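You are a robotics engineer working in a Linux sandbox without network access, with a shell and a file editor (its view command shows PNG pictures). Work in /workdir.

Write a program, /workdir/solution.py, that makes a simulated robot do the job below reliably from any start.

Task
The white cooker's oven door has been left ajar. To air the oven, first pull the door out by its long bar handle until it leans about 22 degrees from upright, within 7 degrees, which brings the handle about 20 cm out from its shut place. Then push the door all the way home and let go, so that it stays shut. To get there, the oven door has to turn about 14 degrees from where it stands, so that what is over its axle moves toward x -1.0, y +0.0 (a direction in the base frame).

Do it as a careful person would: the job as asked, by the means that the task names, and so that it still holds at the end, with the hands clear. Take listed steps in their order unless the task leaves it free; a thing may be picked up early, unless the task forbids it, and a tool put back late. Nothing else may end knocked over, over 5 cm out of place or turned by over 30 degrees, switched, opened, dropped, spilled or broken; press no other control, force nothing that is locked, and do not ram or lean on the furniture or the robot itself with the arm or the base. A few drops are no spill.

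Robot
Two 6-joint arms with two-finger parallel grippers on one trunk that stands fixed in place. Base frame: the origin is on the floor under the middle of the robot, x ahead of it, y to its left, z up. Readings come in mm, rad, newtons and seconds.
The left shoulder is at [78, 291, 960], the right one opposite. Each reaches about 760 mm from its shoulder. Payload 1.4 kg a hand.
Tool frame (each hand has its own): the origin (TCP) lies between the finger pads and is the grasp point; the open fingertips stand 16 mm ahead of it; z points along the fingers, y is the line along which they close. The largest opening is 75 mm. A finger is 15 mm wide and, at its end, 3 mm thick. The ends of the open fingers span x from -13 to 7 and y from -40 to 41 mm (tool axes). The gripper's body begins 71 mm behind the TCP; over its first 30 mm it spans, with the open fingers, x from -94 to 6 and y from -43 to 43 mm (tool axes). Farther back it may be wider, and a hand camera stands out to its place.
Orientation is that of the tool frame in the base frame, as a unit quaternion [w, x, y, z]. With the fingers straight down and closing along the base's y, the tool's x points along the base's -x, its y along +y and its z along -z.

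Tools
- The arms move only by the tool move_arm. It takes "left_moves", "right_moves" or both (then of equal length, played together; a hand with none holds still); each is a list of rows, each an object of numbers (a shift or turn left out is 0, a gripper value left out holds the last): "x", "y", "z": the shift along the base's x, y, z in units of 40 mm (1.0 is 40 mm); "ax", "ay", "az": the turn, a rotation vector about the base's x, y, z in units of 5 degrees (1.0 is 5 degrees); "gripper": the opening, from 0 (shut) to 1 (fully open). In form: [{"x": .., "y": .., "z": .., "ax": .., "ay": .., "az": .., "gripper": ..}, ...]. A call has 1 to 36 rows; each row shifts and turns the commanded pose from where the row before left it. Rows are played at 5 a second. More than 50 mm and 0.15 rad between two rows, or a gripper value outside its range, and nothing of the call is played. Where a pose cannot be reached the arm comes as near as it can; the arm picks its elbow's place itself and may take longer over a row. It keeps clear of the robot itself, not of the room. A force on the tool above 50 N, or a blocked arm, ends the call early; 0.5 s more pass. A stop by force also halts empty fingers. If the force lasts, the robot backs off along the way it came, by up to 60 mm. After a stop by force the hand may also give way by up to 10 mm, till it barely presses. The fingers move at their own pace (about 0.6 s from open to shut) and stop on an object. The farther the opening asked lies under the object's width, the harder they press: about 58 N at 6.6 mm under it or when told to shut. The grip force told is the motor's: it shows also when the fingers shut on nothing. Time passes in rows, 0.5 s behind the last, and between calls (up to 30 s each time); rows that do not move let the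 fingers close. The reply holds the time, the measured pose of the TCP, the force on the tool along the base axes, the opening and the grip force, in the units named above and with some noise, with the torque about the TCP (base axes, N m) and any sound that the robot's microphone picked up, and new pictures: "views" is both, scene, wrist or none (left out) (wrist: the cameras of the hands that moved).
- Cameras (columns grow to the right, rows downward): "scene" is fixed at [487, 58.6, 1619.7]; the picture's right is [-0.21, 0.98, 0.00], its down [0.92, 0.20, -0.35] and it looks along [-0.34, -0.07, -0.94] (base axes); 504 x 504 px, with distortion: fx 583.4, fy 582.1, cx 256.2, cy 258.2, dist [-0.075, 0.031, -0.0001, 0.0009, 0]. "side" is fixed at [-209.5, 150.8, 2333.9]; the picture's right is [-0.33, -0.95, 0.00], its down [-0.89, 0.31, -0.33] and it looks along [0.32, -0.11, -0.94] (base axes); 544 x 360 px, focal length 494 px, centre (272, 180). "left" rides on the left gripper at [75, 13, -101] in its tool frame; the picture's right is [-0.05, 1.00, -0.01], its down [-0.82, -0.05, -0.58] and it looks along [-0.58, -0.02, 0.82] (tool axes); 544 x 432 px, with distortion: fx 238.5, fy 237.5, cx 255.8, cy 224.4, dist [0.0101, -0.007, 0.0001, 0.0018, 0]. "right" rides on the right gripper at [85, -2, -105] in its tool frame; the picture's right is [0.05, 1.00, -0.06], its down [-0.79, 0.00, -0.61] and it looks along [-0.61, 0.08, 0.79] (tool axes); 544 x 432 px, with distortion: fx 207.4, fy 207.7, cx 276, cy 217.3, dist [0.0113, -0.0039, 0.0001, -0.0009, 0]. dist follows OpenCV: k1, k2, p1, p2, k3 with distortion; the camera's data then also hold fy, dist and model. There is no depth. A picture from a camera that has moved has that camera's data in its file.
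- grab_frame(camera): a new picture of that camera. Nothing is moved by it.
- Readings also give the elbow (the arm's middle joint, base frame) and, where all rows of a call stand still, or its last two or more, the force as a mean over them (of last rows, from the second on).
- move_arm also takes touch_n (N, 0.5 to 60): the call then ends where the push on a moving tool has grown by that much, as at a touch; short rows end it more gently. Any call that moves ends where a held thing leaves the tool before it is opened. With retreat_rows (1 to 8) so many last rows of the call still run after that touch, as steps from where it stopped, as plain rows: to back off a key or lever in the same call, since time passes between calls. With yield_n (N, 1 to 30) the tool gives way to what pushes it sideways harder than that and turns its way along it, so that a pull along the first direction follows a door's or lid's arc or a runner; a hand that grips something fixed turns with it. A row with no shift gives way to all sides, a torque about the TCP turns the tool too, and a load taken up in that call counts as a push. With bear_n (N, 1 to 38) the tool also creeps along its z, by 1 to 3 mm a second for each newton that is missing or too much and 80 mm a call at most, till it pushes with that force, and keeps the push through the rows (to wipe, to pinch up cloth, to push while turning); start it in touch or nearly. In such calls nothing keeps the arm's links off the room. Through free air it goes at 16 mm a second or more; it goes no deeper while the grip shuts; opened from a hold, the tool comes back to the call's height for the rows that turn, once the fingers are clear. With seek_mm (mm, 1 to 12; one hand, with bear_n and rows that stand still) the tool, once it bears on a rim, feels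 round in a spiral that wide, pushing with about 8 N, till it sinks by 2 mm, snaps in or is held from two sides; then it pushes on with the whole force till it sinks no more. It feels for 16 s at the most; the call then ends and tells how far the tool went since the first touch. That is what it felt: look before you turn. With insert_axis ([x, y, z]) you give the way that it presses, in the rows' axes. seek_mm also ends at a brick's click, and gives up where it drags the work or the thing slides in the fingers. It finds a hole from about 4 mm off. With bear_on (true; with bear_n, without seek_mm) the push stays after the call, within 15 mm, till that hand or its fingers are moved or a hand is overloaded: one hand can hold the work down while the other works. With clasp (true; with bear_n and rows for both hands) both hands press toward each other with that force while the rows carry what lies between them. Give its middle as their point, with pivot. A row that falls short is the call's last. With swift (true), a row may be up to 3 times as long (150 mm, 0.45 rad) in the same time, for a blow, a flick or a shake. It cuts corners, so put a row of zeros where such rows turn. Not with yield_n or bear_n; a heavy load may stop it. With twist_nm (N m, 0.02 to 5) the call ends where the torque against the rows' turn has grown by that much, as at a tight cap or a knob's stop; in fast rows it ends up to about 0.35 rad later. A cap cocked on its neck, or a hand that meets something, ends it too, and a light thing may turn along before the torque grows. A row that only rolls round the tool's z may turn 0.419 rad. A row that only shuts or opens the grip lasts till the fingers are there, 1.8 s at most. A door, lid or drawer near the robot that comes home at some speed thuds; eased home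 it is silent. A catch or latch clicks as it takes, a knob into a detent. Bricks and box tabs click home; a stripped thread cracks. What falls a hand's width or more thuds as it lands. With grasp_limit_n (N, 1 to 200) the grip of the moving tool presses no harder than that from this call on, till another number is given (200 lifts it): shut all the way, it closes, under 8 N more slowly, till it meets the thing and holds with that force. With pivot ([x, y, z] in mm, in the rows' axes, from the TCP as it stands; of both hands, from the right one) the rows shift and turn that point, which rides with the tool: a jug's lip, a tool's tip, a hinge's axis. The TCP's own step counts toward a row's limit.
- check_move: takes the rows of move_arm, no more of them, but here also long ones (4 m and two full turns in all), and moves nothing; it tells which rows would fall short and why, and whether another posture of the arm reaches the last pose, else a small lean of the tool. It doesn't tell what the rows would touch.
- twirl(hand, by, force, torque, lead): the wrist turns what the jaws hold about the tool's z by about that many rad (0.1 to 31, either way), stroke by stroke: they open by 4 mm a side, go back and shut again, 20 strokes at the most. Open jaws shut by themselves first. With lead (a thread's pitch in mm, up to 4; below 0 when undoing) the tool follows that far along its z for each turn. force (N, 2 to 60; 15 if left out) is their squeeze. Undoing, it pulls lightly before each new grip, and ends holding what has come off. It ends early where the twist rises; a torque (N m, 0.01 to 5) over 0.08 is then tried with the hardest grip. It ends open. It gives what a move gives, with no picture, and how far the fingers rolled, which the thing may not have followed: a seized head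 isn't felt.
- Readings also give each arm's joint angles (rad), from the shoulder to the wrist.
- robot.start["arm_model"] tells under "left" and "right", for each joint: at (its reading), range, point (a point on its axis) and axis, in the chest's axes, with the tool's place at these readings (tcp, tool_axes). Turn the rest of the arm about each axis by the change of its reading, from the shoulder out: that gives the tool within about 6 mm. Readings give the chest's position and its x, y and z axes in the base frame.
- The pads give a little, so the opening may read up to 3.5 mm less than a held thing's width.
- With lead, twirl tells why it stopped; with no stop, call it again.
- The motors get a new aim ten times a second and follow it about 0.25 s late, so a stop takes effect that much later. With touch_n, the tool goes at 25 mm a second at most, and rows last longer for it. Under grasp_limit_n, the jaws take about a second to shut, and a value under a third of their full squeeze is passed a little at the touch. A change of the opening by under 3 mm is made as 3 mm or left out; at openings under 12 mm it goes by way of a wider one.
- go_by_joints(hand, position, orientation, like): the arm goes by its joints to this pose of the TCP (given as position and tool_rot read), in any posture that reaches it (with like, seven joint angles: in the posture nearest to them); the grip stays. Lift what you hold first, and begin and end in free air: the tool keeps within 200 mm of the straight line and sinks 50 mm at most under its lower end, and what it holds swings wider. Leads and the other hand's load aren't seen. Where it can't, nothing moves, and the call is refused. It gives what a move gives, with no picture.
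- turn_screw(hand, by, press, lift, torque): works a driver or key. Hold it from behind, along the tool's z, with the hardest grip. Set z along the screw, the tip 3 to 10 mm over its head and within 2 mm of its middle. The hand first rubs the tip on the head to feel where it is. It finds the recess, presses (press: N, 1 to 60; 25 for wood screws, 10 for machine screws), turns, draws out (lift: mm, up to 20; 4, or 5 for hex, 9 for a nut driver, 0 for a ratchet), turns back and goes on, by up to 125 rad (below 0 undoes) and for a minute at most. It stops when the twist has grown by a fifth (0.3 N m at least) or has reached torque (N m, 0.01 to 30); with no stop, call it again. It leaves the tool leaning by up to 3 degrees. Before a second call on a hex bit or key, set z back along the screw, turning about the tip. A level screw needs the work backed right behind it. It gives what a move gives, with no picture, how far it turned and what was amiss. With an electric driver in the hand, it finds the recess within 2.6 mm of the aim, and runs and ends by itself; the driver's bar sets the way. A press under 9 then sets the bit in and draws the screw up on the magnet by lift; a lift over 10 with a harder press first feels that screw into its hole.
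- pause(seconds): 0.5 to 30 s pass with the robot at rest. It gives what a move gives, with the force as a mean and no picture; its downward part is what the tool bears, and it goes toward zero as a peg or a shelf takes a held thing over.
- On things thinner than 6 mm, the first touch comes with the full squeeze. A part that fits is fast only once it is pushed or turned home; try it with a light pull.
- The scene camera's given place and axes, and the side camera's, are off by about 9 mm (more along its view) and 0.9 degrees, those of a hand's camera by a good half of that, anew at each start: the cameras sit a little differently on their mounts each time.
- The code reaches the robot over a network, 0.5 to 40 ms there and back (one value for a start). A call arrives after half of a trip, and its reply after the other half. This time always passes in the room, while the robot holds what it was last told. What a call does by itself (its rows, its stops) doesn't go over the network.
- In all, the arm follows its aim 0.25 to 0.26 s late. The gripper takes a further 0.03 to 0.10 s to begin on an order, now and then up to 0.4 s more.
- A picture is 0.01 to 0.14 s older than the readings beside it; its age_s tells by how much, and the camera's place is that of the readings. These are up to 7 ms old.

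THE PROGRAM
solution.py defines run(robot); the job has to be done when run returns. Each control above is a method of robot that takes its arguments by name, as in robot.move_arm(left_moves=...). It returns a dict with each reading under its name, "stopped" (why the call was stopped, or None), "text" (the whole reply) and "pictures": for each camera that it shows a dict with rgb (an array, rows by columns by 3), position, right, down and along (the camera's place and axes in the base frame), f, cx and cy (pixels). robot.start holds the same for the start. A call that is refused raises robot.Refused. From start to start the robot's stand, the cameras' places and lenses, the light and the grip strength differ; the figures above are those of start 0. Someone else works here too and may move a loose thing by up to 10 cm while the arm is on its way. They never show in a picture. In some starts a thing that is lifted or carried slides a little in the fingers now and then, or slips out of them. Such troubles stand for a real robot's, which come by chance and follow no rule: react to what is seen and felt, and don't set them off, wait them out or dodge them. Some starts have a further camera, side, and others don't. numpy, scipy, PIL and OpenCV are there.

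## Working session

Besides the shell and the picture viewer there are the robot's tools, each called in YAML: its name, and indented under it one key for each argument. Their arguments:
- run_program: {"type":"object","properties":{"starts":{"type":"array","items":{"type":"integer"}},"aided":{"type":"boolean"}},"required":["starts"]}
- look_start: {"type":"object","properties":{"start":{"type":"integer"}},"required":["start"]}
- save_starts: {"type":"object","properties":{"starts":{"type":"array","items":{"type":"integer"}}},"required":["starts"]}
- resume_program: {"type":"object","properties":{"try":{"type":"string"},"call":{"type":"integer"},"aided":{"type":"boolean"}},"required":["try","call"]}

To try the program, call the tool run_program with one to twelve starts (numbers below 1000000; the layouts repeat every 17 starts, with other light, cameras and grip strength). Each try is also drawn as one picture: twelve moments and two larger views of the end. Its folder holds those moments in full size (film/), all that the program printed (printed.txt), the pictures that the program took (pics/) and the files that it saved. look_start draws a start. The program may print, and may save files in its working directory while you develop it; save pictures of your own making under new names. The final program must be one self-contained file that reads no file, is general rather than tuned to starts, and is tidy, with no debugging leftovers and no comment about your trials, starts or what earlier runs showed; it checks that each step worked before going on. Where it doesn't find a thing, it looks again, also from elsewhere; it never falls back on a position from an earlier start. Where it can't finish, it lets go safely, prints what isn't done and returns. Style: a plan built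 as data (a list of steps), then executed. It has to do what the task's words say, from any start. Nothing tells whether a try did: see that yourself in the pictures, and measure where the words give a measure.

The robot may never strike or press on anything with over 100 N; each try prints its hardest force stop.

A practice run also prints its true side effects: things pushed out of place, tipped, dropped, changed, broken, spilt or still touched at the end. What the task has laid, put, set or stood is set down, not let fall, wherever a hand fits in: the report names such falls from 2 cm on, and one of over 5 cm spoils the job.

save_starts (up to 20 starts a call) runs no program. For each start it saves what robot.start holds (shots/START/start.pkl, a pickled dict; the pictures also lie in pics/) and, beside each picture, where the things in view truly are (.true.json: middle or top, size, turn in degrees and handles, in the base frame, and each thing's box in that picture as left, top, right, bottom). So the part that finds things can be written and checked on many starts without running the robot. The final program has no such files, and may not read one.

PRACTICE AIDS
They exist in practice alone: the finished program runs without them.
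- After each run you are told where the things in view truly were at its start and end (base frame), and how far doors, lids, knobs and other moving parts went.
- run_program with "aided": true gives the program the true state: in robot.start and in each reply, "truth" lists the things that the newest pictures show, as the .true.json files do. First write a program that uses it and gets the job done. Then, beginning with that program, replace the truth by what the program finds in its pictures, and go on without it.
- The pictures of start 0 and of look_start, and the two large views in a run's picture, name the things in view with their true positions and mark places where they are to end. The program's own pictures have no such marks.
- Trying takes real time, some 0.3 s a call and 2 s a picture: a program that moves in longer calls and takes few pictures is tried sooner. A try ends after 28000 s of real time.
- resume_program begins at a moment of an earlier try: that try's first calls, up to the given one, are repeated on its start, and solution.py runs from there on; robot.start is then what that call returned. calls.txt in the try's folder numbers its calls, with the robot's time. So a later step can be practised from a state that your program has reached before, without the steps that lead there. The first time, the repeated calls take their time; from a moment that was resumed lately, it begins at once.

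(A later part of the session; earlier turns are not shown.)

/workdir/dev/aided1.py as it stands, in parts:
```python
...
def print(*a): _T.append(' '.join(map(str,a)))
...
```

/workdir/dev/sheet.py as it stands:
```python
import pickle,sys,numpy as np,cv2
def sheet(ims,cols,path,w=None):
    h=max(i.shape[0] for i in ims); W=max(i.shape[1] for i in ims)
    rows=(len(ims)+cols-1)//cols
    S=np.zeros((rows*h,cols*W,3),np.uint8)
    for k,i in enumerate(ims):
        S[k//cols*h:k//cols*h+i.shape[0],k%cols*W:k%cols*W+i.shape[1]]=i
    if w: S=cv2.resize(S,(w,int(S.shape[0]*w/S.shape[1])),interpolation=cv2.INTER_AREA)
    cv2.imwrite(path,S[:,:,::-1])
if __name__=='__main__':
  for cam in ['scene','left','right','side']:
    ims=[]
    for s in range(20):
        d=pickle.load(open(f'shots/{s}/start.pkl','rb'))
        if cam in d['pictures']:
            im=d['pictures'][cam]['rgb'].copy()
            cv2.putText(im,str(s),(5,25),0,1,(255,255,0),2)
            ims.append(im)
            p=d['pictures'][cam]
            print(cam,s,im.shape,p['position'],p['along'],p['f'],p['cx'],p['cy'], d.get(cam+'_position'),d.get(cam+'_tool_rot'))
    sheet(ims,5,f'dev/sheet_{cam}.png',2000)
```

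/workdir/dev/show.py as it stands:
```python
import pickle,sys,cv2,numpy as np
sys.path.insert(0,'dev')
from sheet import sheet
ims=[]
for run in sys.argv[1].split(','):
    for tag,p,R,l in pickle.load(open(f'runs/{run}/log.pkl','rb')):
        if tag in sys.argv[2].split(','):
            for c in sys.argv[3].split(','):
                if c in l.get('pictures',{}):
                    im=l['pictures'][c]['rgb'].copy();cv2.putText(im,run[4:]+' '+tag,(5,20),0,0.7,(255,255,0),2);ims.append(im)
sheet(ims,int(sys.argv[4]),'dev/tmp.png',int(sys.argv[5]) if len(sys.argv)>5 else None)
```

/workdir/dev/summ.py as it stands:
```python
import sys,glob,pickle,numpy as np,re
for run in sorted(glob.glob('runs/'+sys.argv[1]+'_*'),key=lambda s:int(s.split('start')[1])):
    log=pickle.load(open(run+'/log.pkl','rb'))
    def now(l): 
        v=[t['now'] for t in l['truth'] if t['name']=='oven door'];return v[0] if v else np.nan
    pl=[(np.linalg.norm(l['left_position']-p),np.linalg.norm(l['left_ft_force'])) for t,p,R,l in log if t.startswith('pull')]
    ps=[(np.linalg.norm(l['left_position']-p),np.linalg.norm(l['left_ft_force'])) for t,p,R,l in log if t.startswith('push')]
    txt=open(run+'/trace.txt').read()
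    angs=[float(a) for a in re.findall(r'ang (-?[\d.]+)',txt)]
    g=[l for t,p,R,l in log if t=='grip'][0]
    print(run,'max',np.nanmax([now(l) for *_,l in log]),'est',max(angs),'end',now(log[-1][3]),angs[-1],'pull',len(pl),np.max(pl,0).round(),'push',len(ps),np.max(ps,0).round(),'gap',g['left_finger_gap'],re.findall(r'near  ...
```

```bash
cd /workdir; python3 dev/summ.py 004; cat > dev/tr.sh <<'E'
#!/bin/bash
# compact trace
python3 - "$@" <<'P'
import sys,re
t=open(f'/workdir/runs/{sys.argv[1]}/trace.txt').read()
t=re.sub(r'\n    ',' | ',t)
t=re.sub(r' j \[[^\]]*\]| t [\d.]+|stop None|truth ','',t); t=re.sub(r' +',' ',t)
for l in t.split('\n'):
    if len(sys.argv)<3 or re.match(sys.argv[2],l): print(l)
P
E
chmod +x dev/tr.sh; dev/tr.sh 004_start0 'near|at|loose|upr|grip|pull|ease|push[012] '; dev/tr.sh 004_start5 'at|grip|pull|ease|push|home|relax'; dev/tr.sh 004_start4 'at|grip|pull|ease|no|near|force'
```

```text
runs/004_start0 max 8.0 est 16.9 end -0.0 -0.3 pull 4 [71.  7.] push 5 [123.  17.] gap 0.0 ['near shelf', 'click']
runs/004_start4 max 14.2 est 14.7 end 0.0 -0.1 pull 7 [88. 38.] push 6 [71. 36.] gap 21.3 ['force', 'click']
runs/004_start5 max 23.2 est 24.1 end 16.2 16.4 pull 8 [80. 14.] push 6 [116.  38.] gap 20.9 []
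runs/004_start6 max 14.0 est 14.5 end 11.3 11.2 pull 6 [63. 32.] push 4 [90. 46.] gap 20.8 ['force']
runs/004_start8 max 8.0 est 22.0 end -0.0 -0.0 pull 6 [46.  7.] push 7 [105.  20.] gap 0.0 ['click']
runs/004_start9 max 21.2 est 21.8 end 0.1 -0.4 pull 9 [64. 18.] push 8 [81. 21.] gap 21.2 ['click']
near cmd [382.3 80. 882. ] err [-69.2 0.9 0.3] roterr [-1. -0.6 -0.2] F [0.4, 0.2, 2.3] gap 45.1 | [[380.0, 18.0, 837.0]] 8.0
at cmd [382.3 80. 837. ] err [-67.7 0.7 -0.8] roterr [-1. -0.5 -0.5] F [2.5, -2.0, 1.4] gap 45.1 | [[380.0, 18.0, 837.0]] 8.0
at2 cmd [450.1 79.3 837.8] err [-105. 4.5 -1. ] roterr [ 0.9 5.7 -0.9] F [-11.8, 3.1, 6.9] gap 44.2 | [[380.0, 18.0, 837.0]] 8.0
loose cmd [450.1 79.3 837.8] err [-98.1 3.9 -0.8] roterr [ 0.1 4.6 -0.7] F [-10.2, 1.5, 5.7] gap 29.7 | [[380.0, 18.0, 837.0]] 8.0
upright cmd [450.1 79.3 837.8] err [-98.5 4.1 1.4] roterr [ 0.3 4.5 -0.6] F [-5.6, -0.1, 4.4] gap 29.7 | [[380.0, 18.0, 837.0]] 8.0
grip cmd [450.1 79.3 837.8] err [-83.7 1.9 -2.2] roterr [-0.5 1.7 -0.1] F [-4.8, 1.2, 2.8] gap 0.0 | [[380.0, 18.0, 837.0]] 8.0
pull0 cmd [426.6 80.2 831.5] err [-67.2 0.9 -0.1] roterr [-0.9 -1.5 -0.1] F [-0.4, -0.1, 0.6] gap 0.0 | [[380.0, 18.0, 837.0]] 8.0 | ang 8.8 lean 0.7 cmdlean -0.9
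pull1 cmd [403.4 81.1 824.2] err [-68.4 3.3 -6. ] roterr [ 0.1 -0.6 -0.3] F [2.4, -1.5, 0.8] gap 0.0 | [[380.0, 18.0, 837.0]] 8.0 | ang 11.6 lean -2.8 cmdlean -3.4
pull2 cmd [380.6 81.9 815.9] err [-70. 2.4 -7.4] roterr [-0.2 0.2 -0.2] F [3.0, -2.6, -1.5] gap 0.0 | [[380.0, 18.0, 837.0]] 8.0 | ang 14.4 lean 7.3 cmdlean 7.5
pull3 cmd [358.2 82.8 806.6] err [-70.5 2.6 -6.5] roterr [0. 0.3 0. ] F [4.2, -4.4, -2.6] gap 0.0 | [[380.0, 18.0, 837.0]] 8.0 | ang 16.9 lean 10.4 cmdlean 10.7
near shelf
ease cmd [370.6 82.4 810.6] err [-72.2 1.4 -5.2] roterr [-0.5 -0.6 -0. ] F [-2.3, 1.6, -0.6] gap 0.0 | [[380.0, 18.0, 837.0]] 8.0
push0 cmd [406.5 80.9 825.2] err [-71.2 1.9 -7.5] roterr [ 0. -0.1 0.1] F [2.2, -6.2, -2.8] gap 0.0 | [[380.0, 18.0, 837.0]] 8.0 | ang 11.6 lean 23.9 cmdlean 23.8 None
push1 cmd [434.3 79.9 833.7] err [-70. 1.6 -2.7] roterr [-0.4 -1.3 0. ] F [-3.6, 2.8, 0.0] gap 0.0 | [[380.0, 18.0, 837.0]] 8.0 | ang 8.3 lean 23.1 cmdlean 21.8 None
push2 cmd [462.6 78.8 840.7] err [-94.7 4.4 -9. ] roterr [ 0.8 3.8 -0.9] F [-7.9, 1.8, 1.0] gap 0.0 | [[380.0, 18.0, 837.0]] 8.0 | ang 8.0 lean 11.5 cmdlean 15.4 None
at cmd [409.3 80. 795. ] err [ 3.3 -1.2 5.4] roterr [-0.6 -0.2 -0.1] F [-0.7, -0.4, 1.7] gap 45.1 | [[410.0, 103.0, 795.0]] 8.0
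at2 cmd [406. 81.2 789.6] err [2.2 0.1 3.7] roterr [-0.5 -0.1 -0. ] F [0.7, -0.1, 1.7] gap 45.1 | [[410.0, 103.0, 795.0]] 8.0
grip cmd [406. 81.2 789.6] err [ 3.8 -1.6 2.1] roterr [ 0.4 -1.1 -3.5] F [-2.7, 2.9, 0.2] gap 20.9 | [[410.0, 103.0, 795.0]] 8.0
pull0 cmd [383.7 81.9 783.6] err [23.3 -4.6 7.7] roterr [-0.1 -5.1 -3.7] F [4.2, -0.8, 1.5] gap 20.9 | [[410.0, 103.0, 795.0]] 8.0 | ang 8.3 lean 4.5 cmdlean -0.6
pull1 cmd [361.8 82.6 776.7] err [44.2 -6.7 14. ] roterr [-0.9 -9.3 -3.9] F [6.7, 1.0, 5.5] gap 20.9 | [[410.0, 103.0, 795.0]] 8.0 | ang 8.4 lean 4.9 cmdlean -4.4
pull2 cmd [340.1 83.3 768.8] err [61.2 -9.2 20.6] roterr [ -2. -11.8 -4. ] F [13.1, 0.9, 5.2] gap 20.7 | [[406.0, 103.0, 794.0]] 8.5 | ang 8.9 lean 10.3 cmdlean -1.5
pull3 cmd [318.9 83.9 760. ] err [ 73.9 -10.6 27. ] roterr [ -2.2 -15.2 -4. ] F [11.9, 2.8, 7.1] gap 20.7 | [[398.0, 103.0, 792.0]] 9.3 | ang 9.9 lean 10.6 cmdlean -4.7
pull4 cmd [298. 84.6 750.3] err [ 73.3 -10.8 29.2] roterr [ -1.1 -16.1 -3.9] F [7.0, 4.5, 7.9] gap 20.7 | [[377.0, 104.0, 786.0]] 11.6 | ang 12.4 lean 9.6 cmdlean -6.5
pull5 cmd [277.6 85.2 739.7] err [ 61.5 -10.6 28. ] roterr [ -0.1 -14. -3.8] F [7.0, 0.4, 10.5] gap 20.7 | [[345.0, 105.0, 775.0]] 15.3 | ang 16.1 lean 9.9 cmdlean -4.1
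pull6 cmd [257.7 85.9 728.1] err [ 43.4 -10.7 24.1] roterr [ 0.6 -10.6 -3.5] F [4.5, 0.7, 6.4] gap 20.7 | [[308.0, 106.0, 759.0]] 19.6 | ang 20.6 lean 12.5 cmdlean 1.9
pull7 cmd [244.1 86.3 719.6] err [ 28. -10.8 18. ] roterr [ 0.5 -6.8 -3.1] F [3.3, -2.8, 8.5] gap 20.5 | [[278.0, 107.0, 744.0]] 23.1 | ang 24.1 lean 15.9 cmdlean 9.2
ease cmd [271.9 85.5 734.8] err [ 3.1 -7.4 4.4] roterr [ 0.7 -0.9 -2.8] F [-0.4, -6.3, 0.3] gap 20.7 | [[278.0, 107.0, 744.0]] 23.2
push0 cmd [296.1 84.7 749.4] err [-19.4 -5.2 -9.1] roterr [ 0.3 5.4 -3.1] F [-4.3, -5.1, 0.5] gap 20.5 | [[278.0, 107.0, 744.0]] 23.2 | ang 23.5 lean 18.0 cmdlean 23.5 None
push1 cmd [321.2 83.9 761. ] err [-42.5 -2.4 -19.9] roterr [ 0.6 10.1 -3.1] F [-12.6, -7.4, 0.0] gap 20.5 | [[278.0, 107.0, 744.0]] 23.2 | ang 23.3 lean 18.6 cmdlean 28.7 None
push2 cmd [346.8 83.1 771.4] err [-64.3 -0.4 -30.1] roterr [-0.1 14.2 -3.8] F [-15.4, -2.6, 0.4] gap 20.5 | [[281.0, 107.0, 745.0]] 22.9 | ang 22.9 lean 14.0 cmdlean 28.2 None
push3 cmd [372.9 82.2 780.4] err [-83.7 1.8 -36.1] roterr [ 0.4 19.4 -3.8] F [-22.6, -3.8, 2.8] gap 20.5 | [[286.0, 106.0, 748.0]] 22.3 | ang 22.1 lean 13.6 cmdlean 33.1 None
push4 cmd [399.4 81.4 788. ] err [-100.3 3.4 -40.1] roterr [ 0.9 23.5 -3.8] F [-27.6, -0.2, 13.4] gap 20.5 | [[294.0, 106.0, 752.0]] 21.3 | ang 21.0 lean 13.6 cmdlean 37.2 None
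push5 cmd [426.4 80.6 794.2] err [-109.1 4.6 -38.6] roterr [ 1.5 25.4 -3.6] F [-31.4, -1.9, 21.8] gap 20.5 | [[311.0, 106.0, 761.0]] 19.3 | ang 18.8 lean 15.1 cmdlean 40.6 None
home cmd [435.4 80.3 795.9] err [-98.3 4.2 -32.1] roterr [ 1.8 22.9 -3.3] F [-27.2, 0.1, 24.2] gap 20.2 | [[331.0, 105.0, 769.0]] 16.9
relax cmd [327.3 86.3 761.7] err [ 9.5 -9.1 3.9] roterr [-0.2 -1. -3.6] F [4.1, -3.8, 0.5] gap 20.2 | [[337.0, 105.0, 772.0]] 16.2 | ang 16.4
near cmd [343.5 220. 862. ] err [1.3 0.4 3.5] roterr [-0.1 -0.5 -0.2] F [1.6, 0.1, 2.0] gap 44.8 | [[328.0, 56.0, 817.0]] 8.0
at cmd [343.5 220. 817. ] err [ 1.4 -0.9 3.2] roterr [-0.7 -0.2 -0.1] F [0.3, 0.3, 1.6] gap 44.8 | [[328.0, 56.0, 817.0]] 8.0
at2 cmd [342.1 220.9 813.8] err [ 1.4 -1.1 2.3] roterr [-0.2 -0.2 -0.1] F [0.3, 0.5, 1.8] gap 44.8 | [[328.0, 56.0, 817.0]] 8.0
grip cmd [342.1 220.9 813.8] err [ 5.7 -1. 2.6] roterr [-0.4 -2.1 -0.8] F [-1.5, 0.4, 0.0] gap 21.3 | [[328.0, 56.0, 817.0]] 8.0
pull0 cmd [319.3 223.1 807.7] err [26.4 -4. 8.5] roterr [-0.7 -6.1 -1.3] F [0.5, 1.7, 3.4] gap 21.3 | [[328.0, 56.0, 817.0]] 8.0 | ang 8.2 lean 5.4 cmdlean -0.7
pull1 cmd [296.7 225.2 800.5] err [48.1 -6. 15.6] roterr [ -1. -10.1 -1.4] F [9.0, 3.2, 5.8] gap 21.3 | [[328.0, 56.0, 817.0]] 8.0 | ang 8.3 lean 5.3 cmdlean -4.9
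pull2 cmd [274.5 227.3 792.4] err [60.4 -6.8 19.7] roterr [ -0.6 -12.6 -1.8] F [10.6, 2.0, 7.5] gap 21.3 | [[318.0, 57.0, 814.0]] 9.1 | ang 9.4 lean 10.5 cmdlean -2.1
pull3 cmd [252.7 229.4 783.3] err [70.5 -7.3 24.9] roterr [ -0.4 -15.2 -1.8] F [9.1, 6.3, 12.5] gap 21.3 | [[308.0, 58.0, 811.0]] 10.3 | ang 10.7 lean 11.6 cmdlean -3.6
pull4 cmd [231.2 231.4 773.3] err [76.2 -6.5 29.9] roterr [ 0.9 -17.5 -1.7] F [6.7, 6.7, 18.6] gap 21.3 | [[293.0, 60.0, 807.0]] 12.0 | ang 12.5 lean 12.8 cmdlean -4.6
pull5 cmd [210.3 233.4 762.3] err [78.6 -5.2 33. ] roterr [ 2.5 -18.1 -1.7] F [3.5, 5.4, 24.9] gap 21.3 | [[275.0, 61.0, 801.0]] 14.0 | ang 14.7 lean 13.7 cmdlean -4.2
pull6 cmd [210.3 233.4 755.3] err [78.2 -5.5 39.6] roterr [ 2.8 -18.3 -1.6] F [-2.6, 5.3, 37.9] gap 21.3 | [[273.0, 61.0, 800.0]] 14.2 | ang 14.7 lean 13.9 cmdlean -4.2
force
ease cmd [284.1 226.7 794.9] err [ 9.8 -1. 2.7] roterr [ 1.2 -2.3 -1. ] F [3.5, -6.3, 0.7] gap 21.3 | [[273.0, 61.0, 800.0]] 14.2
```

```bash
cd /workdir; python3 dev/show.py 004_start0,004_start8,004_start4 near,at2,grip,opened left 4 1600
```

```text
(no output)
```

View /workdir/dev/tmp.png

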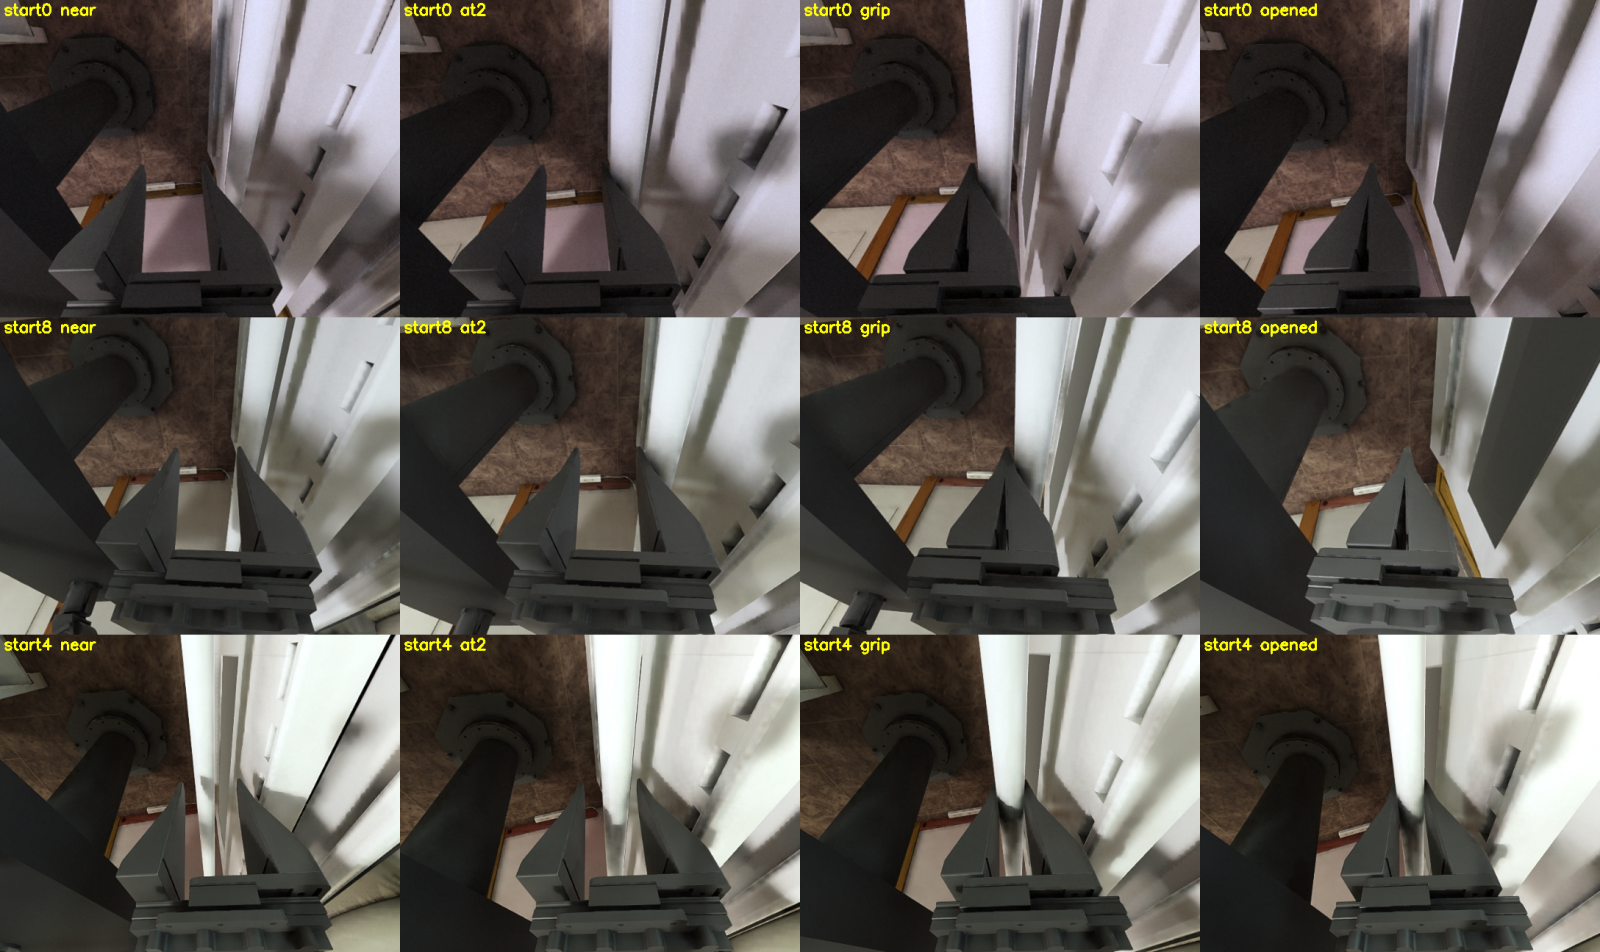

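```bash
cd /workdir; python3 - <<'E'
import pickle
for s in (0,8,5):
  for tag,p,R,l in pickle.load(open(f'/workdir/runs/004_start{s}/log.pkl','rb')):
    for k in l:
        if 'reach' in k: print(s,tag,p,l[k],l['left_joint angles'])
E
dev/tr.sh 004_start9 'grip|pull|ease|push|home|relax|open|up'; dev/tr.sh 004_start6 'grip|pull|ease|push|home|relax'; dev/tr.sh 004_start4 'push|home|relax'; dev/tr.sh 004_start8 'push[3-9]|home|relax';dev/tr.sh 004_start0 'push[3-9]|home|relax'
```

```text
0 look3 [ 435.   120.  1029.7] row 1 (row 1: joint 4 at its end (1 is at the shoulder); short by 12.0 mm and 0.0 rad) [0.609, 0.475, 0.0, 1.042, 1.531, 1.635, -0.963]
0 look4 [ 480.   120.  1029.7] row 1 (row 1: joint 4 at its end (1 is at the shoulder); short by 13.0 mm and 0.0 rad) [0.59, 0.506, 0.0, 1.0, 1.531, 1.632, -0.981]
8 look4 [ 480.   120.  1012.1] row 1 (row 1: joint 4 at its end (1 is at the shoulder); short by 23.0 mm and 0.0 rad) [0.56, 0.604, 0.0, 0.902, 1.534, 1.628, -1.009]
8 above [ 521.31988188   77.50498963 1008.29473404] row 3 (row 3: joint 4 at its end (1 is at the shoulder); short by 19.0 mm and 0.07 rad) [0.614, 0.805, 0.0, 0.66, 1.511, 1.672, -0.981]
5 open [327.2541549   86.28888272 761.7       ] row 1 (row 1: the arm can't take that pose from this posture; short by 0.0 mm and 0.07 rad) [0.873, 0.548, 0.0, 2.115, 0.237, 1.798, -0.82]
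upright cmd [350.4 82.1 797.2] err [-0.1 -0.9 2.9] roterr [-0.1 -0.5 -0.1] F [-4.7, 4.3, 0.8] gap 30.0 | [[349.0, 113.0, 802.0]] 8.0
grip cmd [350.4 82.1 797.2] err [ 0.2 -1.1 3. ] roterr [-0.5 -0.6 0.6] F [-0.5, 1.0, 1.1] gap 21.2 | [[349.0, 113.0, 802.0]] 8.0
pull0 cmd [328.1 80. 791.2] err [19.4 0.1 8.4] roterr [ 0.1 -4.5 0.5] F [0.2, 3.8, 4.1] gap 21.2 | [[349.0, 113.0, 802.0]] 8.0 | ang 8.3 lean 3.9 cmdlean -0.7
pull1 cmd [306. 77.9 784.2] err [40.5 1.3 15. ] roterr [ 0.1 -8.4 0.6] F [7.5, 2.0, 4.7] gap 21.2 | [[349.0, 113.0, 802.0]] 8.0 | ang 8.5 lean 4.0 cmdlean -4.3
pull2 cmd [284.2 75.8 776.2] err [55.9 2.2 19.8] roterr [ 0.5 -11.8 0.5] F [11.1, 3.8, 6.6] gap 21.0 | [[343.0, 113.0, 801.0]] 8.7 | ang 9.2 lean 10.4 cmdlean -1.5
pull3 cmd [262.8 73.8 767.3] err [59.6 2.7 23.7] roterr [ 1.1 -13.9 0.7] F [7.5, 7.9, 6.8] gap 20.8 | [[326.0, 111.0, 796.0]] 10.6 | ang 11.2 lean 10.0 cmdlean -3.9
pull4 cmd [241.8 71.8 757.5] err [50.9 1.9 23. ] roterr [ 1.5 -12.3 0.5] F [8.0, 2.9, 10.3] gap 20.8 | [[295.0, 108.0, 786.0]] 14.0 | ang 14.6 lean 9.5 cmdlean -2.9
pull5 cmd [221.2 69.9 746.7] err [36.6 -0.1 19.4] roterr [ 1. -8.9 0.7] F [7.5, -0.3, 9.0] gap 20.8 | [[260.0, 105.0, 772.0]] 18.1 | ang 18.7 lean 11.1 cmdlean 2.2
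pull6 cmd [211.1 68.9 741. ] err [26.5 -0.6 15.4] roterr [ 0.2 -5.6 0.8] F [3.6, 4.8, 8.3] gap 20.8 | [[239.0, 103.0, 762.0]] 20.5 | ang 21.1 lean 13.6 cmdlean 8.0
pull7 cmd [211.1 68.9 734. ] err [25.4 -0.4 21.4] roterr [ 0.4 -5.6 0.7] F [2.7, 6.1, 14.0] gap 20.8 | [[238.0, 103.0, 762.0]] 20.6 | ang 21.3 lean 13.6 cmdlean 8.0
pull8 cmd [211.1 68.9 727. ] err [20.9 -0.5 25.7] roterr [ 0.8 -5.3 0.8] F [-1.2, 4.7, 17.6] gap 20.8 | [[233.0, 103.0, 759.0]] 21.2 | ang 21.8 lean 13.4 cmdlean 8.0
opened cmd [211.1 68.9 727. ] err [20.9 -0.5 25.7] roterr [ 0.8 -5.3 0.8] F [-2.1, 4.2, 18.7] gap 20.6 | [[233.0, 103.0, 759.0]] 21.2
ease cmd [233.6 70.8 751.8] err [ 1.1 -1.3 2.7] roterr [ 0.2 -0.5 1.2] F [-0.8, -4.3, -0.1] gap 20.6 | [[233.0, 103.0, 759.0]] 21.2
push0 cmd [258.6 73.4 765.4] err [-22.2 -3.8 -11.1] roterr [-1.8 6.7 0.7] F [-1.8, -5.3, 0.1] gap 20.6 | [[233.0, 103.0, 759.0]] 21.2 | ang 21.3 lean 16.7 cmdlean 23.6 None
push1 cmd [284.2 75.8 776.2] err [-45.8 -5.1 -21.7] roterr [-2.6 11.7 0.6] F [-11.5, -5.7, 0.0] gap 20.6 | [[233.0, 103.0, 759.0]] 21.2 | ang 21.1 lean 17.0 cmdlean 28.9 None
push2 cmd [310.4 78.3 785.7] err [-62.6 -6.5 -27.7] roterr [-3.3 14.6 0.5] F [-16.7, -4.7, -0.1] gap 20.6 | [[242.0, 104.0, 763.0]] 20.2 | ang 20.0 lean 13.7 cmdlean 28.5 None
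push3 cmd [337. 80.8 793.7] err [-75.1 -7.4 -29.8] roterr [-3.6 17.9 0.2] F [-18.0, -7.4, 2.5] gap 20.6 | [[255.0, 105.0, 770.0]] 18.7 | ang 18.4 lean 13.9 cmdlean 32.1 None
push4 cmd [364.1 83.4 800.4] err [-70.2 -6.7 -25.3] roterr [-3.6 16.6 0.3] F [-18.4, -5.4, 9.5] gap 20.4 | [[286.0, 108.0, 783.0]] 15.1 | ang 14.7 lean 17.7 cmdlean 34.5 None
push5 cmd [391.4 86. 805.6] err [-58.3 -5.7 -19.2] roterr [-3.5 13.7 0.2] F [-18.9, 2.2, 6.7] gap 20.4 | [[325.0, 111.0, 796.0]] 10.7 | ang 10.2 lean 19.3 cmdlean 33.2 None
push6 cmd [418.9 88.6 809.3] err [-43.1 -4.2 -12.6] roterr [-2.4 9.8 0.7] F [-12.3, 1.2, 4.3] gap 20.0 | [[368.0, 115.0, 807.0]] 5.9 | ang 5.4 lean 20.6 cmdlean 30.5 None
push7 cmd [446.6 91.2 811.6] err [-17.4 -1.9 -8. ] roterr [-1.3 3.2 0.8] F [-10.7, 4.1, -1.5] gap 19.8 | [[420.0, 120.0, 815.0]] 0.2 | ang -0.5 lean 23.8 cmdlean 27.1 click
home cmd [455.9 92.1 812.1] err [-25.2 -2.1 -8.6] roterr [-1.1 4.6 0.8] F [-14.5, 5.5, 2.8] gap 19.8 | [[422.0, 120.0, 815.0]] 0.1
relax cmd [424.6 90.5 800.5] err [ 3.9 -3.3 2.8] roterr [-1. -0.2 0.4] F [4.5, -3.1, 1.1] gap 19.8 | [[422.0, 120.0, 815.0]] 0.1 | ang -0.4
open cmd [424.6 90.5 800.5] err [ 4.2 -3.1 2.9] roterr [-0.9 -0.2 0.7] F [-0.3, 1.0, -0.5] gap 40.8 | [[422.0, 120.0, 815.0]] 0.1
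up cmd [401.8 88.4 856. ] err [ 1.2 0.1 -4.3] roterr [-0. 0.8 0.1] F [1.5, -0.3, -0.6] gap 40.8 | [[422.0, 120.0, 815.0]] 0.1
grip cmd [328.3 222.2 813.2] err [ 3.3 -1.5 1.4] roterr [-0. -1.4 -0.3] F [-3.4, 0.2, -0.6] gap 20.8 | [[309.0, 16.0, 817.0]] 8.0
pull0 cmd [305.5 224.5 807.1] err [24.2 -5.3 7.3] roterr [-0.6 -5.7 -0.5] F [2.7, 1.3, 3.6] gap 20.8 | [[309.0, 16.0, 817.0]] 8.0 | ang 8.2 lean 4.9 cmdlean -0.7
pull1 cmd [283.1 226.9 799.9] err [45.3 -8.4 14.2] roterr [-1.2 -9.7 -0.6] F [9.2, 1.6, 7.5] gap 20.8 | [[309.0, 16.0, 817.0]] 8.0 | ang 8.3 lean 4.8 cmdlean -4.9
pull2 cmd [260.9 229.2 791.8] err [50.2 -9.5 17.3] roterr [ -1.4 -10.4 -0.8] F [9.2, 4.0, 11.9] gap 20.8 | [[292.0, 18.0, 813.0]] 9.9 | ang 10.2 lean 8.4 cmdlean -2.1
pull3 cmd [239.1 231.4 782.8] err [ 54.6 -10. 21.2] roterr [ -1.2 -11.6 -0.8] F [7.0, 5.6, 15.8] gap 20.8 | [[275.0, 19.0, 807.0]] 11.8 | ang 12.1 lean 10.4 cmdlean -1.3
pull4 cmd [217.8 233.6 772.8] err [56.4 -9.6 24.4] roterr [ 0.2 -12.8 -0.6] F [6.4, 7.8, 20.3] gap 20.8 | [[257.0, 21.0, 801.0]] 13.9 | ang 14.3 lean 12.2 cmdlean -0.5
pull5 cmd [217.8 233.6 765.8] err [55.5 -9. 28.7] roterr [ 0.4 -12.4 -0.6] F [-0.2, 7.1, 30.8] gap 20.8 | [[256.0, 21.0, 801.0]] 13.9 | ang 14.5 lean 11.9 cmdlean -0.5
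ease cmd [272.4 228.3 795.1] err [ 6.9 -2.9 4.3] roterr [ 1.1 -1.8 0.1] F [0.4, -7.2, 1.0] gap 20.8 | [[256.0, 21.0, 801.0]] 13.9
push0 cmd [303.1 224.8 806.4] err [-21.7 1.8 -6.7] roterr [ 0.5 6.2 -0.4] F [-2.2, -4.8, 8.2] gap 20.8 | [[256.0, 21.0, 801.0]] 14.0 | ang 13.6 lean 17.4 cmdlean 23.7 None
push1 cmd [330.4 222. 813.7] err [-47.8 5.5 -14. ] roterr [ 1.1 11.2 -0.3] F [-15.9, -5.9, 21.5] gap 20.6 | [[256.0, 21.0, 801.0]] 14.0 | ang 13.5 lean 17.7 cmdlean 29.0 None
push2 cmd [358.1 219.1 819.6] err [-66.7 8. -18.3] roterr [ 1.4 14.5 -0.3] F [-23.0, -2.4, 24.8] gap 20.6 | [[264.0, 21.0, 804.0]] 13.0 | ang 12.5 lean 14.2 cmdlean 28.8 None
push3 cmd [386. 216.2 824.1] err [-86. 11.3 -22.1] roterr [ 2.3 19.6 -0.1] F [-29.8, -4.3, 35.3] gap 20.6 | [[273.0, 20.0, 807.0]] 12.0 | ang 11.6 lean 12.9 cmdlean 32.7 None
home cmd [395.4 215.3 825.3] err [-88.8 11.2 -20.8] roterr [ 2.4 20.1 -0.2] F [-27.8, -4.3, 35.5] gap 20.6 | [[279.0, 19.0, 809.0]] 11.3
relax cmd [297.3 228.6 803.1] err [ 5.2 -6.1 2.8] roterr [-0.7 -0.3 -0.7] F [6.9, -2.2, 1.8] gap 20.6 | [[279.0, 19.0, 809.0]] 11.3 | ang 11.2
push0 cmd [314.3 223.5 806.2] err [-19. 2.6 -8.9] roterr [ 0.7 5.4 -1.3] F [0.1, -4.9, 1.6] gap 21.3 | [[273.0, 61.0, 800.0]] 14.2 | ang 13.9 lean 18.2 cmdlean 23.7 None
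push1 cmd [341.6 220.9 813.7] err [-45.1 4.7 -16.3] roterr [ 1. 10.6 -1.2] F [-15.3, -7.1, 10.2] gap 21.3 | [[273.0, 61.0, 800.0]] 14.2 | ang 13.8 lean 18.5 cmdlean 29.2 None
push2 cmd [369.3 218.3 819.8] err [-59.4 6.2 -17.8] roterr [ 1. 13.1 -1.2] F [-22.6, -2.9, 22.0] gap 21.3 | [[286.0, 60.0, 805.0]] 12.7 | ang 12.3 lean 15.8 cmdlean 28.9 None
push3 cmd [397.3 215.7 824.4] err [-69. 6.9 -17.2] roterr [ 1.6 15.9 -1.2] F [-21.1, -5.0, 28.9] gap 21.3 | [[304.0, 58.0, 810.0]] 10.7 | ang 10.3 lean 15.8 cmdlean 31.8 None
push4 cmd [425.5 213. 827.5] err [-23.6 1.7 -9.7] roterr [ 0.6 6.4 -1.3] F [-0.2, -3.4, 2.2] gap 20.9 | [[378.0, 51.0, 827.0]] 2.6 | ang 2.3 lean 27.2 cmdlean 33.6 None
push5 cmd [439.7 211.7 828.5] err [-15.8 0.5 -8.4] roterr [ 0.6 2.5 -1.1] F [-9.0, 1.4, -3.5] gap 20.5 | [[401.0, 49.0, 829.0]] 0.1 | ang -0.1 lean 21.6 cmdlean 24.2 click
home cmd [449.1 210.8 829. ] err [-24. 1.5 -8.7] roterr [ 0.9 4.2 -1. ] F [-10.1, 0.9, 1.4] gap 20.5 | [[401.0, 49.0, 829.0]] -0.0
relax cmd [413.4 213.9 817.7] err [10.7 -2.3 1.7] roterr [-0.3 -1.8 -1.4] F [9.0, -3.0, -1.7] gap 20.5 | [[401.0, 49.0, 829.0]] 0.0 | ang -0.1
push3 cmd [435.8 79.5 859.5] err [-50.6 0.7 -0. ] roterr [-0.3 -0.1 0.2] F [-6.1, 4.0, -1.5] gap 0.0 | [[399.0, 17.0, 863.0]] 8.0 | ang 8.1 lean 15.6 cmdlean 15.5 None
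push4 cmd [465.2 78.9 866.5] err [-78.3 2.6 -6.4] roterr [ 1. 6. -1.] F [-11.8, 4.0, 0.1] gap 0.0 | [[399.0, 17.0, 863.0]] 8.0 | ang 7.9 lean 10.2 cmdlean 16.2 None
push5 cmd [494.8 78.2 871.8] err [-103.8 4. -11.4] roterr [ 1.5 11.8 -0.9] F [-18.5, 5.8, 4.0] gap 0.0 | [[402.0, 17.0, 864.0]] 7.7 | ang 7.5 lean 10.1 cmdlean 21.9 None
push6 cmd [524.7 77.6 875.6] err [-59.3 2.2 -1. ] roterr [-0.1 2.5 -0. ] F [-3.3, 0.8, 1.6] gap 0.0 | [[478.0, 15.0, 877.0]] -0.0 | ang -0.1 lean 24.6 cmdlean 27.1 click
home cmd [534.7 77.3 876.5] err [-68.8 2.8 -1.9] roterr [ 1.1 3.7 -0.4] F [-9.9, 3.5, 2.3] gap 0.0 | [[478.0, 15.0, 877.0]] -0.0
relax cmd [520.1 77.5 873.2] err [-55. 1.8 1.4] roterr [ 0.4 0.7 -0.4] F [-6.2, 3.3, 0.1] gap 0.0 | [[478.0, 15.0, 877.0]] -0.0 | ang -0.0
push3 cmd [491.2 77.8 846.2] err [-121.7 6.4 -14.6] roterr [ 1.5 10. -0.9] F [-16.8, 1.8, 2.6] gap 0.0 | [[380.0, 18.0, 838.0]] 8.0 | ang 7.8 lean 10.5 cmdlean 20.5 None
push4 cmd [520.1 76.7 850.3] err [-79.5 3.4 -5. ] roterr [-0.2 1.6 0.1] F [-4.0, 3.8, 1.5] gap 0.0 | [[457.0, 15.0, 851.0]] 0.0 | ang 0.3 lean 24.4 cmdlean 26.0 click
home cmd [529.8 76.3 851.3] err [-83.7 1.8 -4.6] roterr [ 0.6 1.8 -0.6] F [-8.0, 3.8, 1.8] gap 0.0 | [[457.0, 15.0, 851.0]] -0.0
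relax cmd [523.8 76.4 848.9] err [-78. 1.4 -2.4] roterr [ 0.3 0.2 -0.7] F [-5.4, 2.3, 1.1] gap 0.0 | [[457.0, 15.0, 851.0]] -0.0 | ang -0.3
```

```bash
cd /workdir; cat > dev/kin.py <<'E'
import numpy as np
from scipy.spatial.transform import Rotation as Rot
IDX=[0,1,3,4,5,6]
class Kin:
    def __init__(s,m):
        s.at=np.array(m['at'])[IDX];s.pt=np.array(m['point'])[IDX]+[0,0,960];s.ax=np.array(m['axis'])[IDX]
        s.ax/=np.linalg.norm(s.ax,axis=1)[:,None]
        s.tcp=np.array(m['tcp'])+[0,0,960];s.R=Rot.from_matrix(np.array(m['tool_axes']).T).as_matrix();s.rng=np.array(m['range'])[IDX]
    def fk(s,q):
        R=np.eye(3);t=np.zeros(3);A=[];P=[]
        for i in range(6):
            a=R@s.ax[i];p=R@s.pt[i]+t;A.append(a);P.append(p)
            M=Rot.from_rotvec(a*(q[i]-s.at[i])).as_matrix()
            R=M@R;t=M@(t-p)+p
        p=R@s.tcp+t;A=np.array(A);P=np.array(P)
        J=np.vstack([np.cross(A,p-P).T/1000,A.T])
        return p,R@s.R,J
    def ik(s,p,R,q):
        q=np.array(q,float)
        for i in range(40):
            pp,RR,J=s.fk(q)
            e=np.r_[(p-pp)/1000,Rot.from_matrix(R@RR.T).as_rotvec()]
            if np.abs(e).max()<1e-6:break
            d=np.linalg.solve(J.T@J+1e-6*np.eye(6),J.T@e);q+=d*min(1,0.3/np.abs(d).max())
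        return q
E
cat > dev/ident.py <<'E'
import pickle,glob,sys,numpy as np
sys.path.insert(0,'dev');from kin import *
np.set_printoptions(suppress=True,precision=2,linewidth=160)
X=[];Y=[]
for run in ['002_start2','004_start4','004_start5','004_start6','004_start9']:
    log=pickle.load(open(f'runs/{run}/log.pkl','rb'));k=Kin(log[0][3]['arm_model']['left'])
    for tag,p,R,l in log[2:]:
        if tag=='open':break
        q=np.array(l['left_joint angles'])[IDX];pp,RR,J=k.fk(q)
        dq=k.ik(p,R,q)-q;w=np.r_[l['left_ft_force'],l['left_wrist_torque']]
        X.append(dq);Y.append(-J.T@w)
        if run=='004_start5':print(tag,'fkerr',(pp-l['left_position']).round(1),'dq deg',np.degrees(dq),'tau',-J.T@w,'M',w[3:])
X=np.array(X);Y=np.array(Y)
for i in range(6):
    c=np.polyfit(X[:,i],Y[:,i],1);print(i,c,np.std(Y[:,i]-np.polyval(c,X[:,i])))
E
python3 dev/ident.py
```

```text
look0 fkerr [ 0.1 -0.2  0.2] dq deg [ 0.37 -0.61  0.64 -0.34  0.46 -0.06] tau [-0.38  0.68  2.34  1.54  0.    0.14] M [0.03 0.02 0.06]
look1 fkerr [ 0.   0.3 -0.3] dq deg [-0.18  0.45 -0.06 -0.14 -0.06 -0.15] tau [ 0.33 -0.65 -1.96 -1.27  0.07 -0.28] M [-0.06 -0.06  0.07]
look2 fkerr [-0.2 -0.2  0.4] dq deg [-0.3   0.64 -0.26 -0.02 -0.31 -0.16] tau [ 0.12 -0.66 -2.48 -1.89  0.18 -0.32] M [-0.06 -0.05 -0.01]
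look3 fkerr [-0.1  0.2 -0.1] dq deg [-0.43  0.66 -0.62  0.35 -0.44 -0.39] tau [ 0.31 -1.34 -2.82 -2.03  0.1  -0.35] M [ 0.03 -0.05  0.01]
look4 fkerr [ 0.1  0.1 -0.1] dq deg [-0.3   0.85 -1.14  0.86 -0.37 -0.37] tau [ 0.63 -1.47 -2.81 -2.32  0.02 -0.47] M [ 0.   -0.11  0.07]
mid0 fkerr [-0.1  0.2  0. ] dq deg [-0.02  0.59  0.29 -0.85 -0.13 -0.01] tau [ 0.28 -0.2  -1.   -1.11 -0.06 -0.16] M [0.05 0.07 0.01]
mid1 fkerr [ 0.1  0.4 -0.2] dq deg [ 0.05 -1.26  1.42 -0.92  0.3   0.17] tau [ 0.08  0.68  2.73  2.26 -0.11  0.4 ] M [-0.03  0.1  -0.03]
near fkerr [0.1 0.  0.4] dq deg [ 0.17  0.26  0.98 -0.34  0.3   0.17] tau [-0.08  0.8   0.88  0.33 -0.01  0.05] M [0.   0.09 0.02]
at fkerr [ 0.1 -0.2  0.4] dq deg [ 0.29  0.52  0.69 -0.57  0.38  0.29] tau [-0.32  0.52  0.19 -0.14  0.04  0.02] M [ 0.06  0.08 -0.02]
at2 fkerr [-0.5  0.4 -0.6] dq deg [ 0.35  0.45  0.12 -0.26  0.41  0.35] tau [ 0.07  0.71  0.56  0.12 -0.09  0.09] M [-0.01  0.07 -0.05]
loose fkerr [-0.7  0.5 -0.3] dq deg [ 0.35  0.45  0.12 -0.38  0.41  0.35] tau [ 0.52 -0.31 -0.89 -0.6  -0.2  -0.02] M [ 0.01  0.   -0.03]
upright fkerr [-0.3  0.1 -0.3] dq deg [-0.26  0.48 -0.44  0.45 -0.51 -0.23] tau [-0.08 -0.71 -1.46 -0.92  0.1  -0.21] M [-0.01 -0.04  0.05]
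grip fkerr [0.5 0.2 0.1] dq deg [-0.26  0.48 -0.44  0.85 -0.73  3.15] tau [-0.16 -0.47 -1.26 -0.82 -0.33  0.46] M [ 0.13 -0.25 -0.58]
pull0 fkerr [-0.3  0.2 -0.3] dq deg [ 0.06  0.52  0.76  2.85 -3.07  3.88] tau [ 0.11  1.24  1.71  0.91 -0.6   0.75] M [ 0.18 -0.17 -0.55]
pull1 fkerr [-0.1 -0.2 -0.1] dq deg [ 0.83  0.98  1.9   4.95 -5.17  4.74] tau [ 1.41  2.73  2.65  0.87 -0.81  0.74] M [-0.04  0.28 -0.44]
pull2 fkerr [-0.5 -0.3  0.2] dq deg [ 2.02  1.29  2.75  6.38 -5.83  6.52] tau [ 2.57  3.43  4.53  2.12 -1.13  1.23] M [-0.23  0.42 -0.7 ]
pull3 fkerr [-0.1 -0.4 -0.1] dq deg [ 2.27  2.23  2.99  7.56 -8.4   6.68] tau [ 2.85  4.07  4.41  1.92 -1.59  1.28] M [-0.26  0.02 -0.78]
pull4 fkerr [-0.1 -0.1 -0.2] dq deg [  1.77   2.87   2.93   6.48 -10.31   5.92] tau [ 2.41  3.46  2.63  0.75 -1.95  0.92] M [ 0.06 -0.41 -0.57]
pull5 fkerr [ 0.2 -0.2  0.4] dq deg [  1.13   2.94   2.69   4.09 -10.18   5.23] tau [ 1.28  4.45  3.82  1.12 -1.81  0.83] M [ 0.25 -0.39 -0.41]
pull6 fkerr [-0.5  0.2 -0.3] dq deg [ 0.28  2.39  2.17  1.64 -8.5   4.49] tau [ 0.66  2.49  2.04  0.59 -1.49  0.81] M [ 0.26 -0.52 -0.52]
pull7 fkerr [0.2 0.  0. ] dq deg [ 0.09  1.65  1.96  0.19 -5.61  3.97] tau [-0.28  3.01  2.7   0.66 -1.03  0.79] M [ 0.46 -0.18 -0.43]
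opened fkerr [ 0.2 -0.1  0. ] dq deg [ 0.09  1.65  1.96  0.19 -5.61  3.97] tau [-0.39  3.07  2.63  0.64 -1.11  0.77] M [ 0.47 -0.32 -0.42]
ease fkerr [0.  0.2 0.2] dq deg [-0.9   0.09  1.21 -0.93 -0.8   2.16] tau [-1.68  0.81  1.91  0.78  0.16  0.42] M [ 0.61 -0.2  -0.24]
push0 fkerr [ 0.3 -0.   0.3] dq deg [-1.31 -0.79  0.6  -2.75  4.69  0.72] tau [-2.33  0.29  0.68  0.18  0.8   0.23] M [ 0.38 -0.04 -0.28]
push1 fkerr [0.  0.  0.1] dq deg [-2.76 -1.07 -0.32 -5.4   7.91 -1.79] tau [-4.39 -0.35 -0.45 -0.36  1.56 -0.28] M [ 0.59 -0.46 -0.02]
push2 fkerr [0.4 0.1 0. ] dq deg [-3.54 -0.99 -2.57 -5.59 11.12 -2.76] tau [-4.06 -1.46 -3.04 -1.68  2.3  -0.51] M [ 0.01  0.17 -0.14]
push3 fkerr [ 0.2  0.2 -0. ] dq deg [ -4.14  -0.32  -2.47 -11.04  14.25  -4.81] tau [-5.57 -1.68 -4.4  -2.67  2.73 -1.01] M [ 0.36 -0.04  0.18]
push4 fkerr [0.2 0.1 0.4] dq deg [ -4.8    0.86  -2.68 -16.12  16.03  -6.75] tau [-5.84  0.44 -5.17 -3.8   2.87 -1.24] M [-0.21  0.26  0.15]
push5 fkerr [ 0.2  0.2 -0. ] dq deg [ -5.12   2.53  -2.86 -20.59  15.91  -8.16] tau [-6.79  2.79 -4.38 -4.19  2.8  -1.54] M [-0.14  0.44  0.44]
home fkerr [ 0.1  0.2 -0. ] dq deg [ -4.47   3.04  -2.42 -20.17  13.85  -7.35] tau [-5.79  4.15 -3.23 -3.79  2.05 -0.98] M [-0.36  0.68  0.04]
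relax fkerr [ 0.  -0.8  0.4] dq deg [-0.1  -0.13  1.26  0.72  0.14  3.67] tau [-0.46  0.9   2.08  0.94  0.29  0.51] M [ 0.09  0.43 -0.32]
0 [72.9  -0.01] 0.41389744716057375
1 [66.35 -0.06] 1.1868358974157265
2 [88.05 -0.31] 1.0862292967775886
3 [11.5  -0.11] 1.0396579376663064
4 [10.86 -0.02] 0.22047798595819848
5 [10.61 -0.04] 0.183256065104707
```

```bash
cd /workdir; cat > dev/wr.py <<'E'
import pickle,glob,sys,numpy as np
sys.path.insert(0,'dev');from kin import *
K=np.array([80,80,80,10,10,10.])
for run in sys.argv[1].split(','):
    log=pickle.load(open(f'runs/{run}/log.pkl','rb'));k=Kin(log[0][3]['arm_model']['left']);out=[]
    for tag,p,R,l in log[2:]:
        if not tag.startswith(('pull','push','home')):continue
        q=np.array(l['left_joint angles'])[IDX];pp,RR,J=k.fk(q)
        dq=k.ik(p,R,q)-q;w=np.linalg.solve(J.T,K*dq)
        t=[t for t in l['truth'] if t['name']=='oven door'][0]
        r=np.array(t['handles'][0])-t['pivot'];r/=np.linalg.norm(r);a=np.array(t['axis']);tg=np.cross(a,r)
        z=RR[:,2];lean=np.degrees(np.arctan2(z[0],-z[2]))
        out.append('%s th%.1f rel%.0f Ft%.0f Fr%.0f M%.1f'%(tag,t['now'],lean-t['now'],w[:3]@tg,w[:3]@r,w[3:]@a))
    print(run,' | '.join(out))
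E
python3 dev/wr.py 002_start2,004_start4,004_start5,004_start6,004_start9
```

```text
002_start2 pull7 th11.6 rel10 Ft9 Fr-1 M0.8 | pull14 th17.6 rel10 Ft14 Fr-2 M1.2 | push0 th13.5 rel-10 Ft-14 Fr-4 M-1.6 | push-6 th8.3 rel-11 Ft-13 Fr-4 M-1.1 | push-7 th7.3 rel-11 Ft-7 Fr-4 M0.4 | push-8 th6.5 rel-11 Ft-12 Fr-5 M-0.8 | push-9 th5.4 rel-11 Ft-1 Fr-4 M1.9 | push-10 th4.6 rel-11 Ft-4 Fr-4 M1.1
004_start4 pull0 th8.0 rel-3 Ft1 Fr-2 M-0.7 | pull1 th8.0 rel-3 Ft10 Fr-5 M0.8 | pull2 th9.1 rel1 Ft14 Fr-3 M1.4 | pull3 th10.3 rel1 Ft13 Fr-9 M0.7 | pull4 th12.0 rel1 Ft9 Fr-18 M-0.7 | pull5 th14.0 rel0 Ft14 Fr-25 M0.3 | pull6 th14.2 rel-0 Ft12 Fr-39 M-0.3 | push0 th14.2 rel4 Ft2 Fr-1 M1.4 | push1 th14.2 rel4 Ft-9 Fr-21 M0.0 | push2 th12.7 rel3 Ft-17 Fr-28 M-1.7 | push3 th10.7 rel5 Ft-15 Fr-35 M-0.3 | push4 th2.6 rel24 Ft-3 Fr-10 M1.4 | push5 th0.1 rel21 Ft-13 Fr-0 M-2.8 | home th-0.0 rel20 Ft-16 Fr-3 M-3.0
004_start5 pull0 th8.0 rel-3 Ft3 Fr-0 M-0.0 | pull1 th8.0 rel-3 Ft10 Fr-0 M1.0 | pull2 th8.5 rel2 Ft17 Fr-0 M2.0 | pull3 th9.3 rel1 Ft16 Fr-3 M1.2 | pull4 th11.6 rel-2 Ft13 Fr-5 M0.4 | pull5 th15.3 rel-5 Ft12 Fr-7 M0.3 | pull6 th19.6 rel-7 Ft10 Fr-7 M0.2 | pull7 th23.1 rel-7 Ft9 Fr-5 M0.7 | push0 th23.2 rel-5 Ft-2 Fr1 M1.0 | push1 th23.2 rel-5 Ft-9 Fr-3 M0.3 | push2 th22.9 rel-9 Ft-18 Fr-8 M-1.6 | push3 th22.3 rel-9 Ft-18 Fr-15 M-0.6 | push4 th21.3 rel-8 Ft-19 Fr-24 M-0.4 | push5 th19.3 rel-4 Ft-20 Fr-34 M-0.2 | home th16.9 rel1 Ft-18 Fr-33 M0.3
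004_start6 pull0 th8.0 rel-3 Ft1 Fr-2 M-0.6 | pull1 th8.0 rel-3 Ft10 Fr-5 M1.0 | pull2 th9.9 rel-2 Ft13 Fr-6 M1.7 | pull3 th11.8 rel-1 Ft12 Fr-12 M1.0 | pull4 th13.9 rel-2 Ft12 Fr-18 M0.7 | pull5 th13.9 rel-2 Ft12 Fr-29 M0.7 | push0 th14.0 rel3 Ft3 Fr-9 M2.1 | push1 th14.0 rel4 Ft-10 Fr-28 M0.1 | push2 th13.0 rel1 Ft-18 Fr-33 M-1.8 | push3 th12.0 rel1 Ft-17 Fr-44 M-0.7 | home th11.3 rel1 Ft-18 Fr-45 M-0.6
004_start9 pull0 th8.0 rel-4 Ft3 Fr-2 M-0.0 | pull1 th8.0 rel-4 Ft12 Fr-3 M1.2 | pull2 th8.7 rel2 Ft15 Fr-2 M1.3 | pull3 th10.6 rel-1 Ft11 Fr-6 M-0.3 | pull4 th14.0 rel-5 Ft10 Fr-8 M-0.3 | pull5 th18.1 rel-7 Ft10 Fr-7 M0.2 | pull6 th20.5 rel-7 Ft11 Fr-5 M0.9 | pull7 th20.6 rel-7 Ft12 Fr-12 M0.8 | pull8 th21.2 rel-8 Ft11 Fr-17 M0.4 | push0 th21.2 rel-4 Ft-3 Fr1 M0.8 | push1 th21.2 rel-4 Ft-12 Fr-3 M0.0 | push2 th20.2 rel-6 Ft-18 Fr-6 M-0.7 | push3 th18.7 rel-5 Ft-18 Fr-11 M-0.4 | push4 th15.1 rel3 Ft-16 Fr-16 M0.1 | push5 th10.7 rel9 Ft-15 Fr-15 M-0.3 | push6 th5.9 rel15 Ft-11 Fr-9 M-0.1 | push7 th0.2 rel24 Ft-10 Fr-1 M-1.6 | home th0.1 rel22 Ft-12 Fr-3 M-1.6
```

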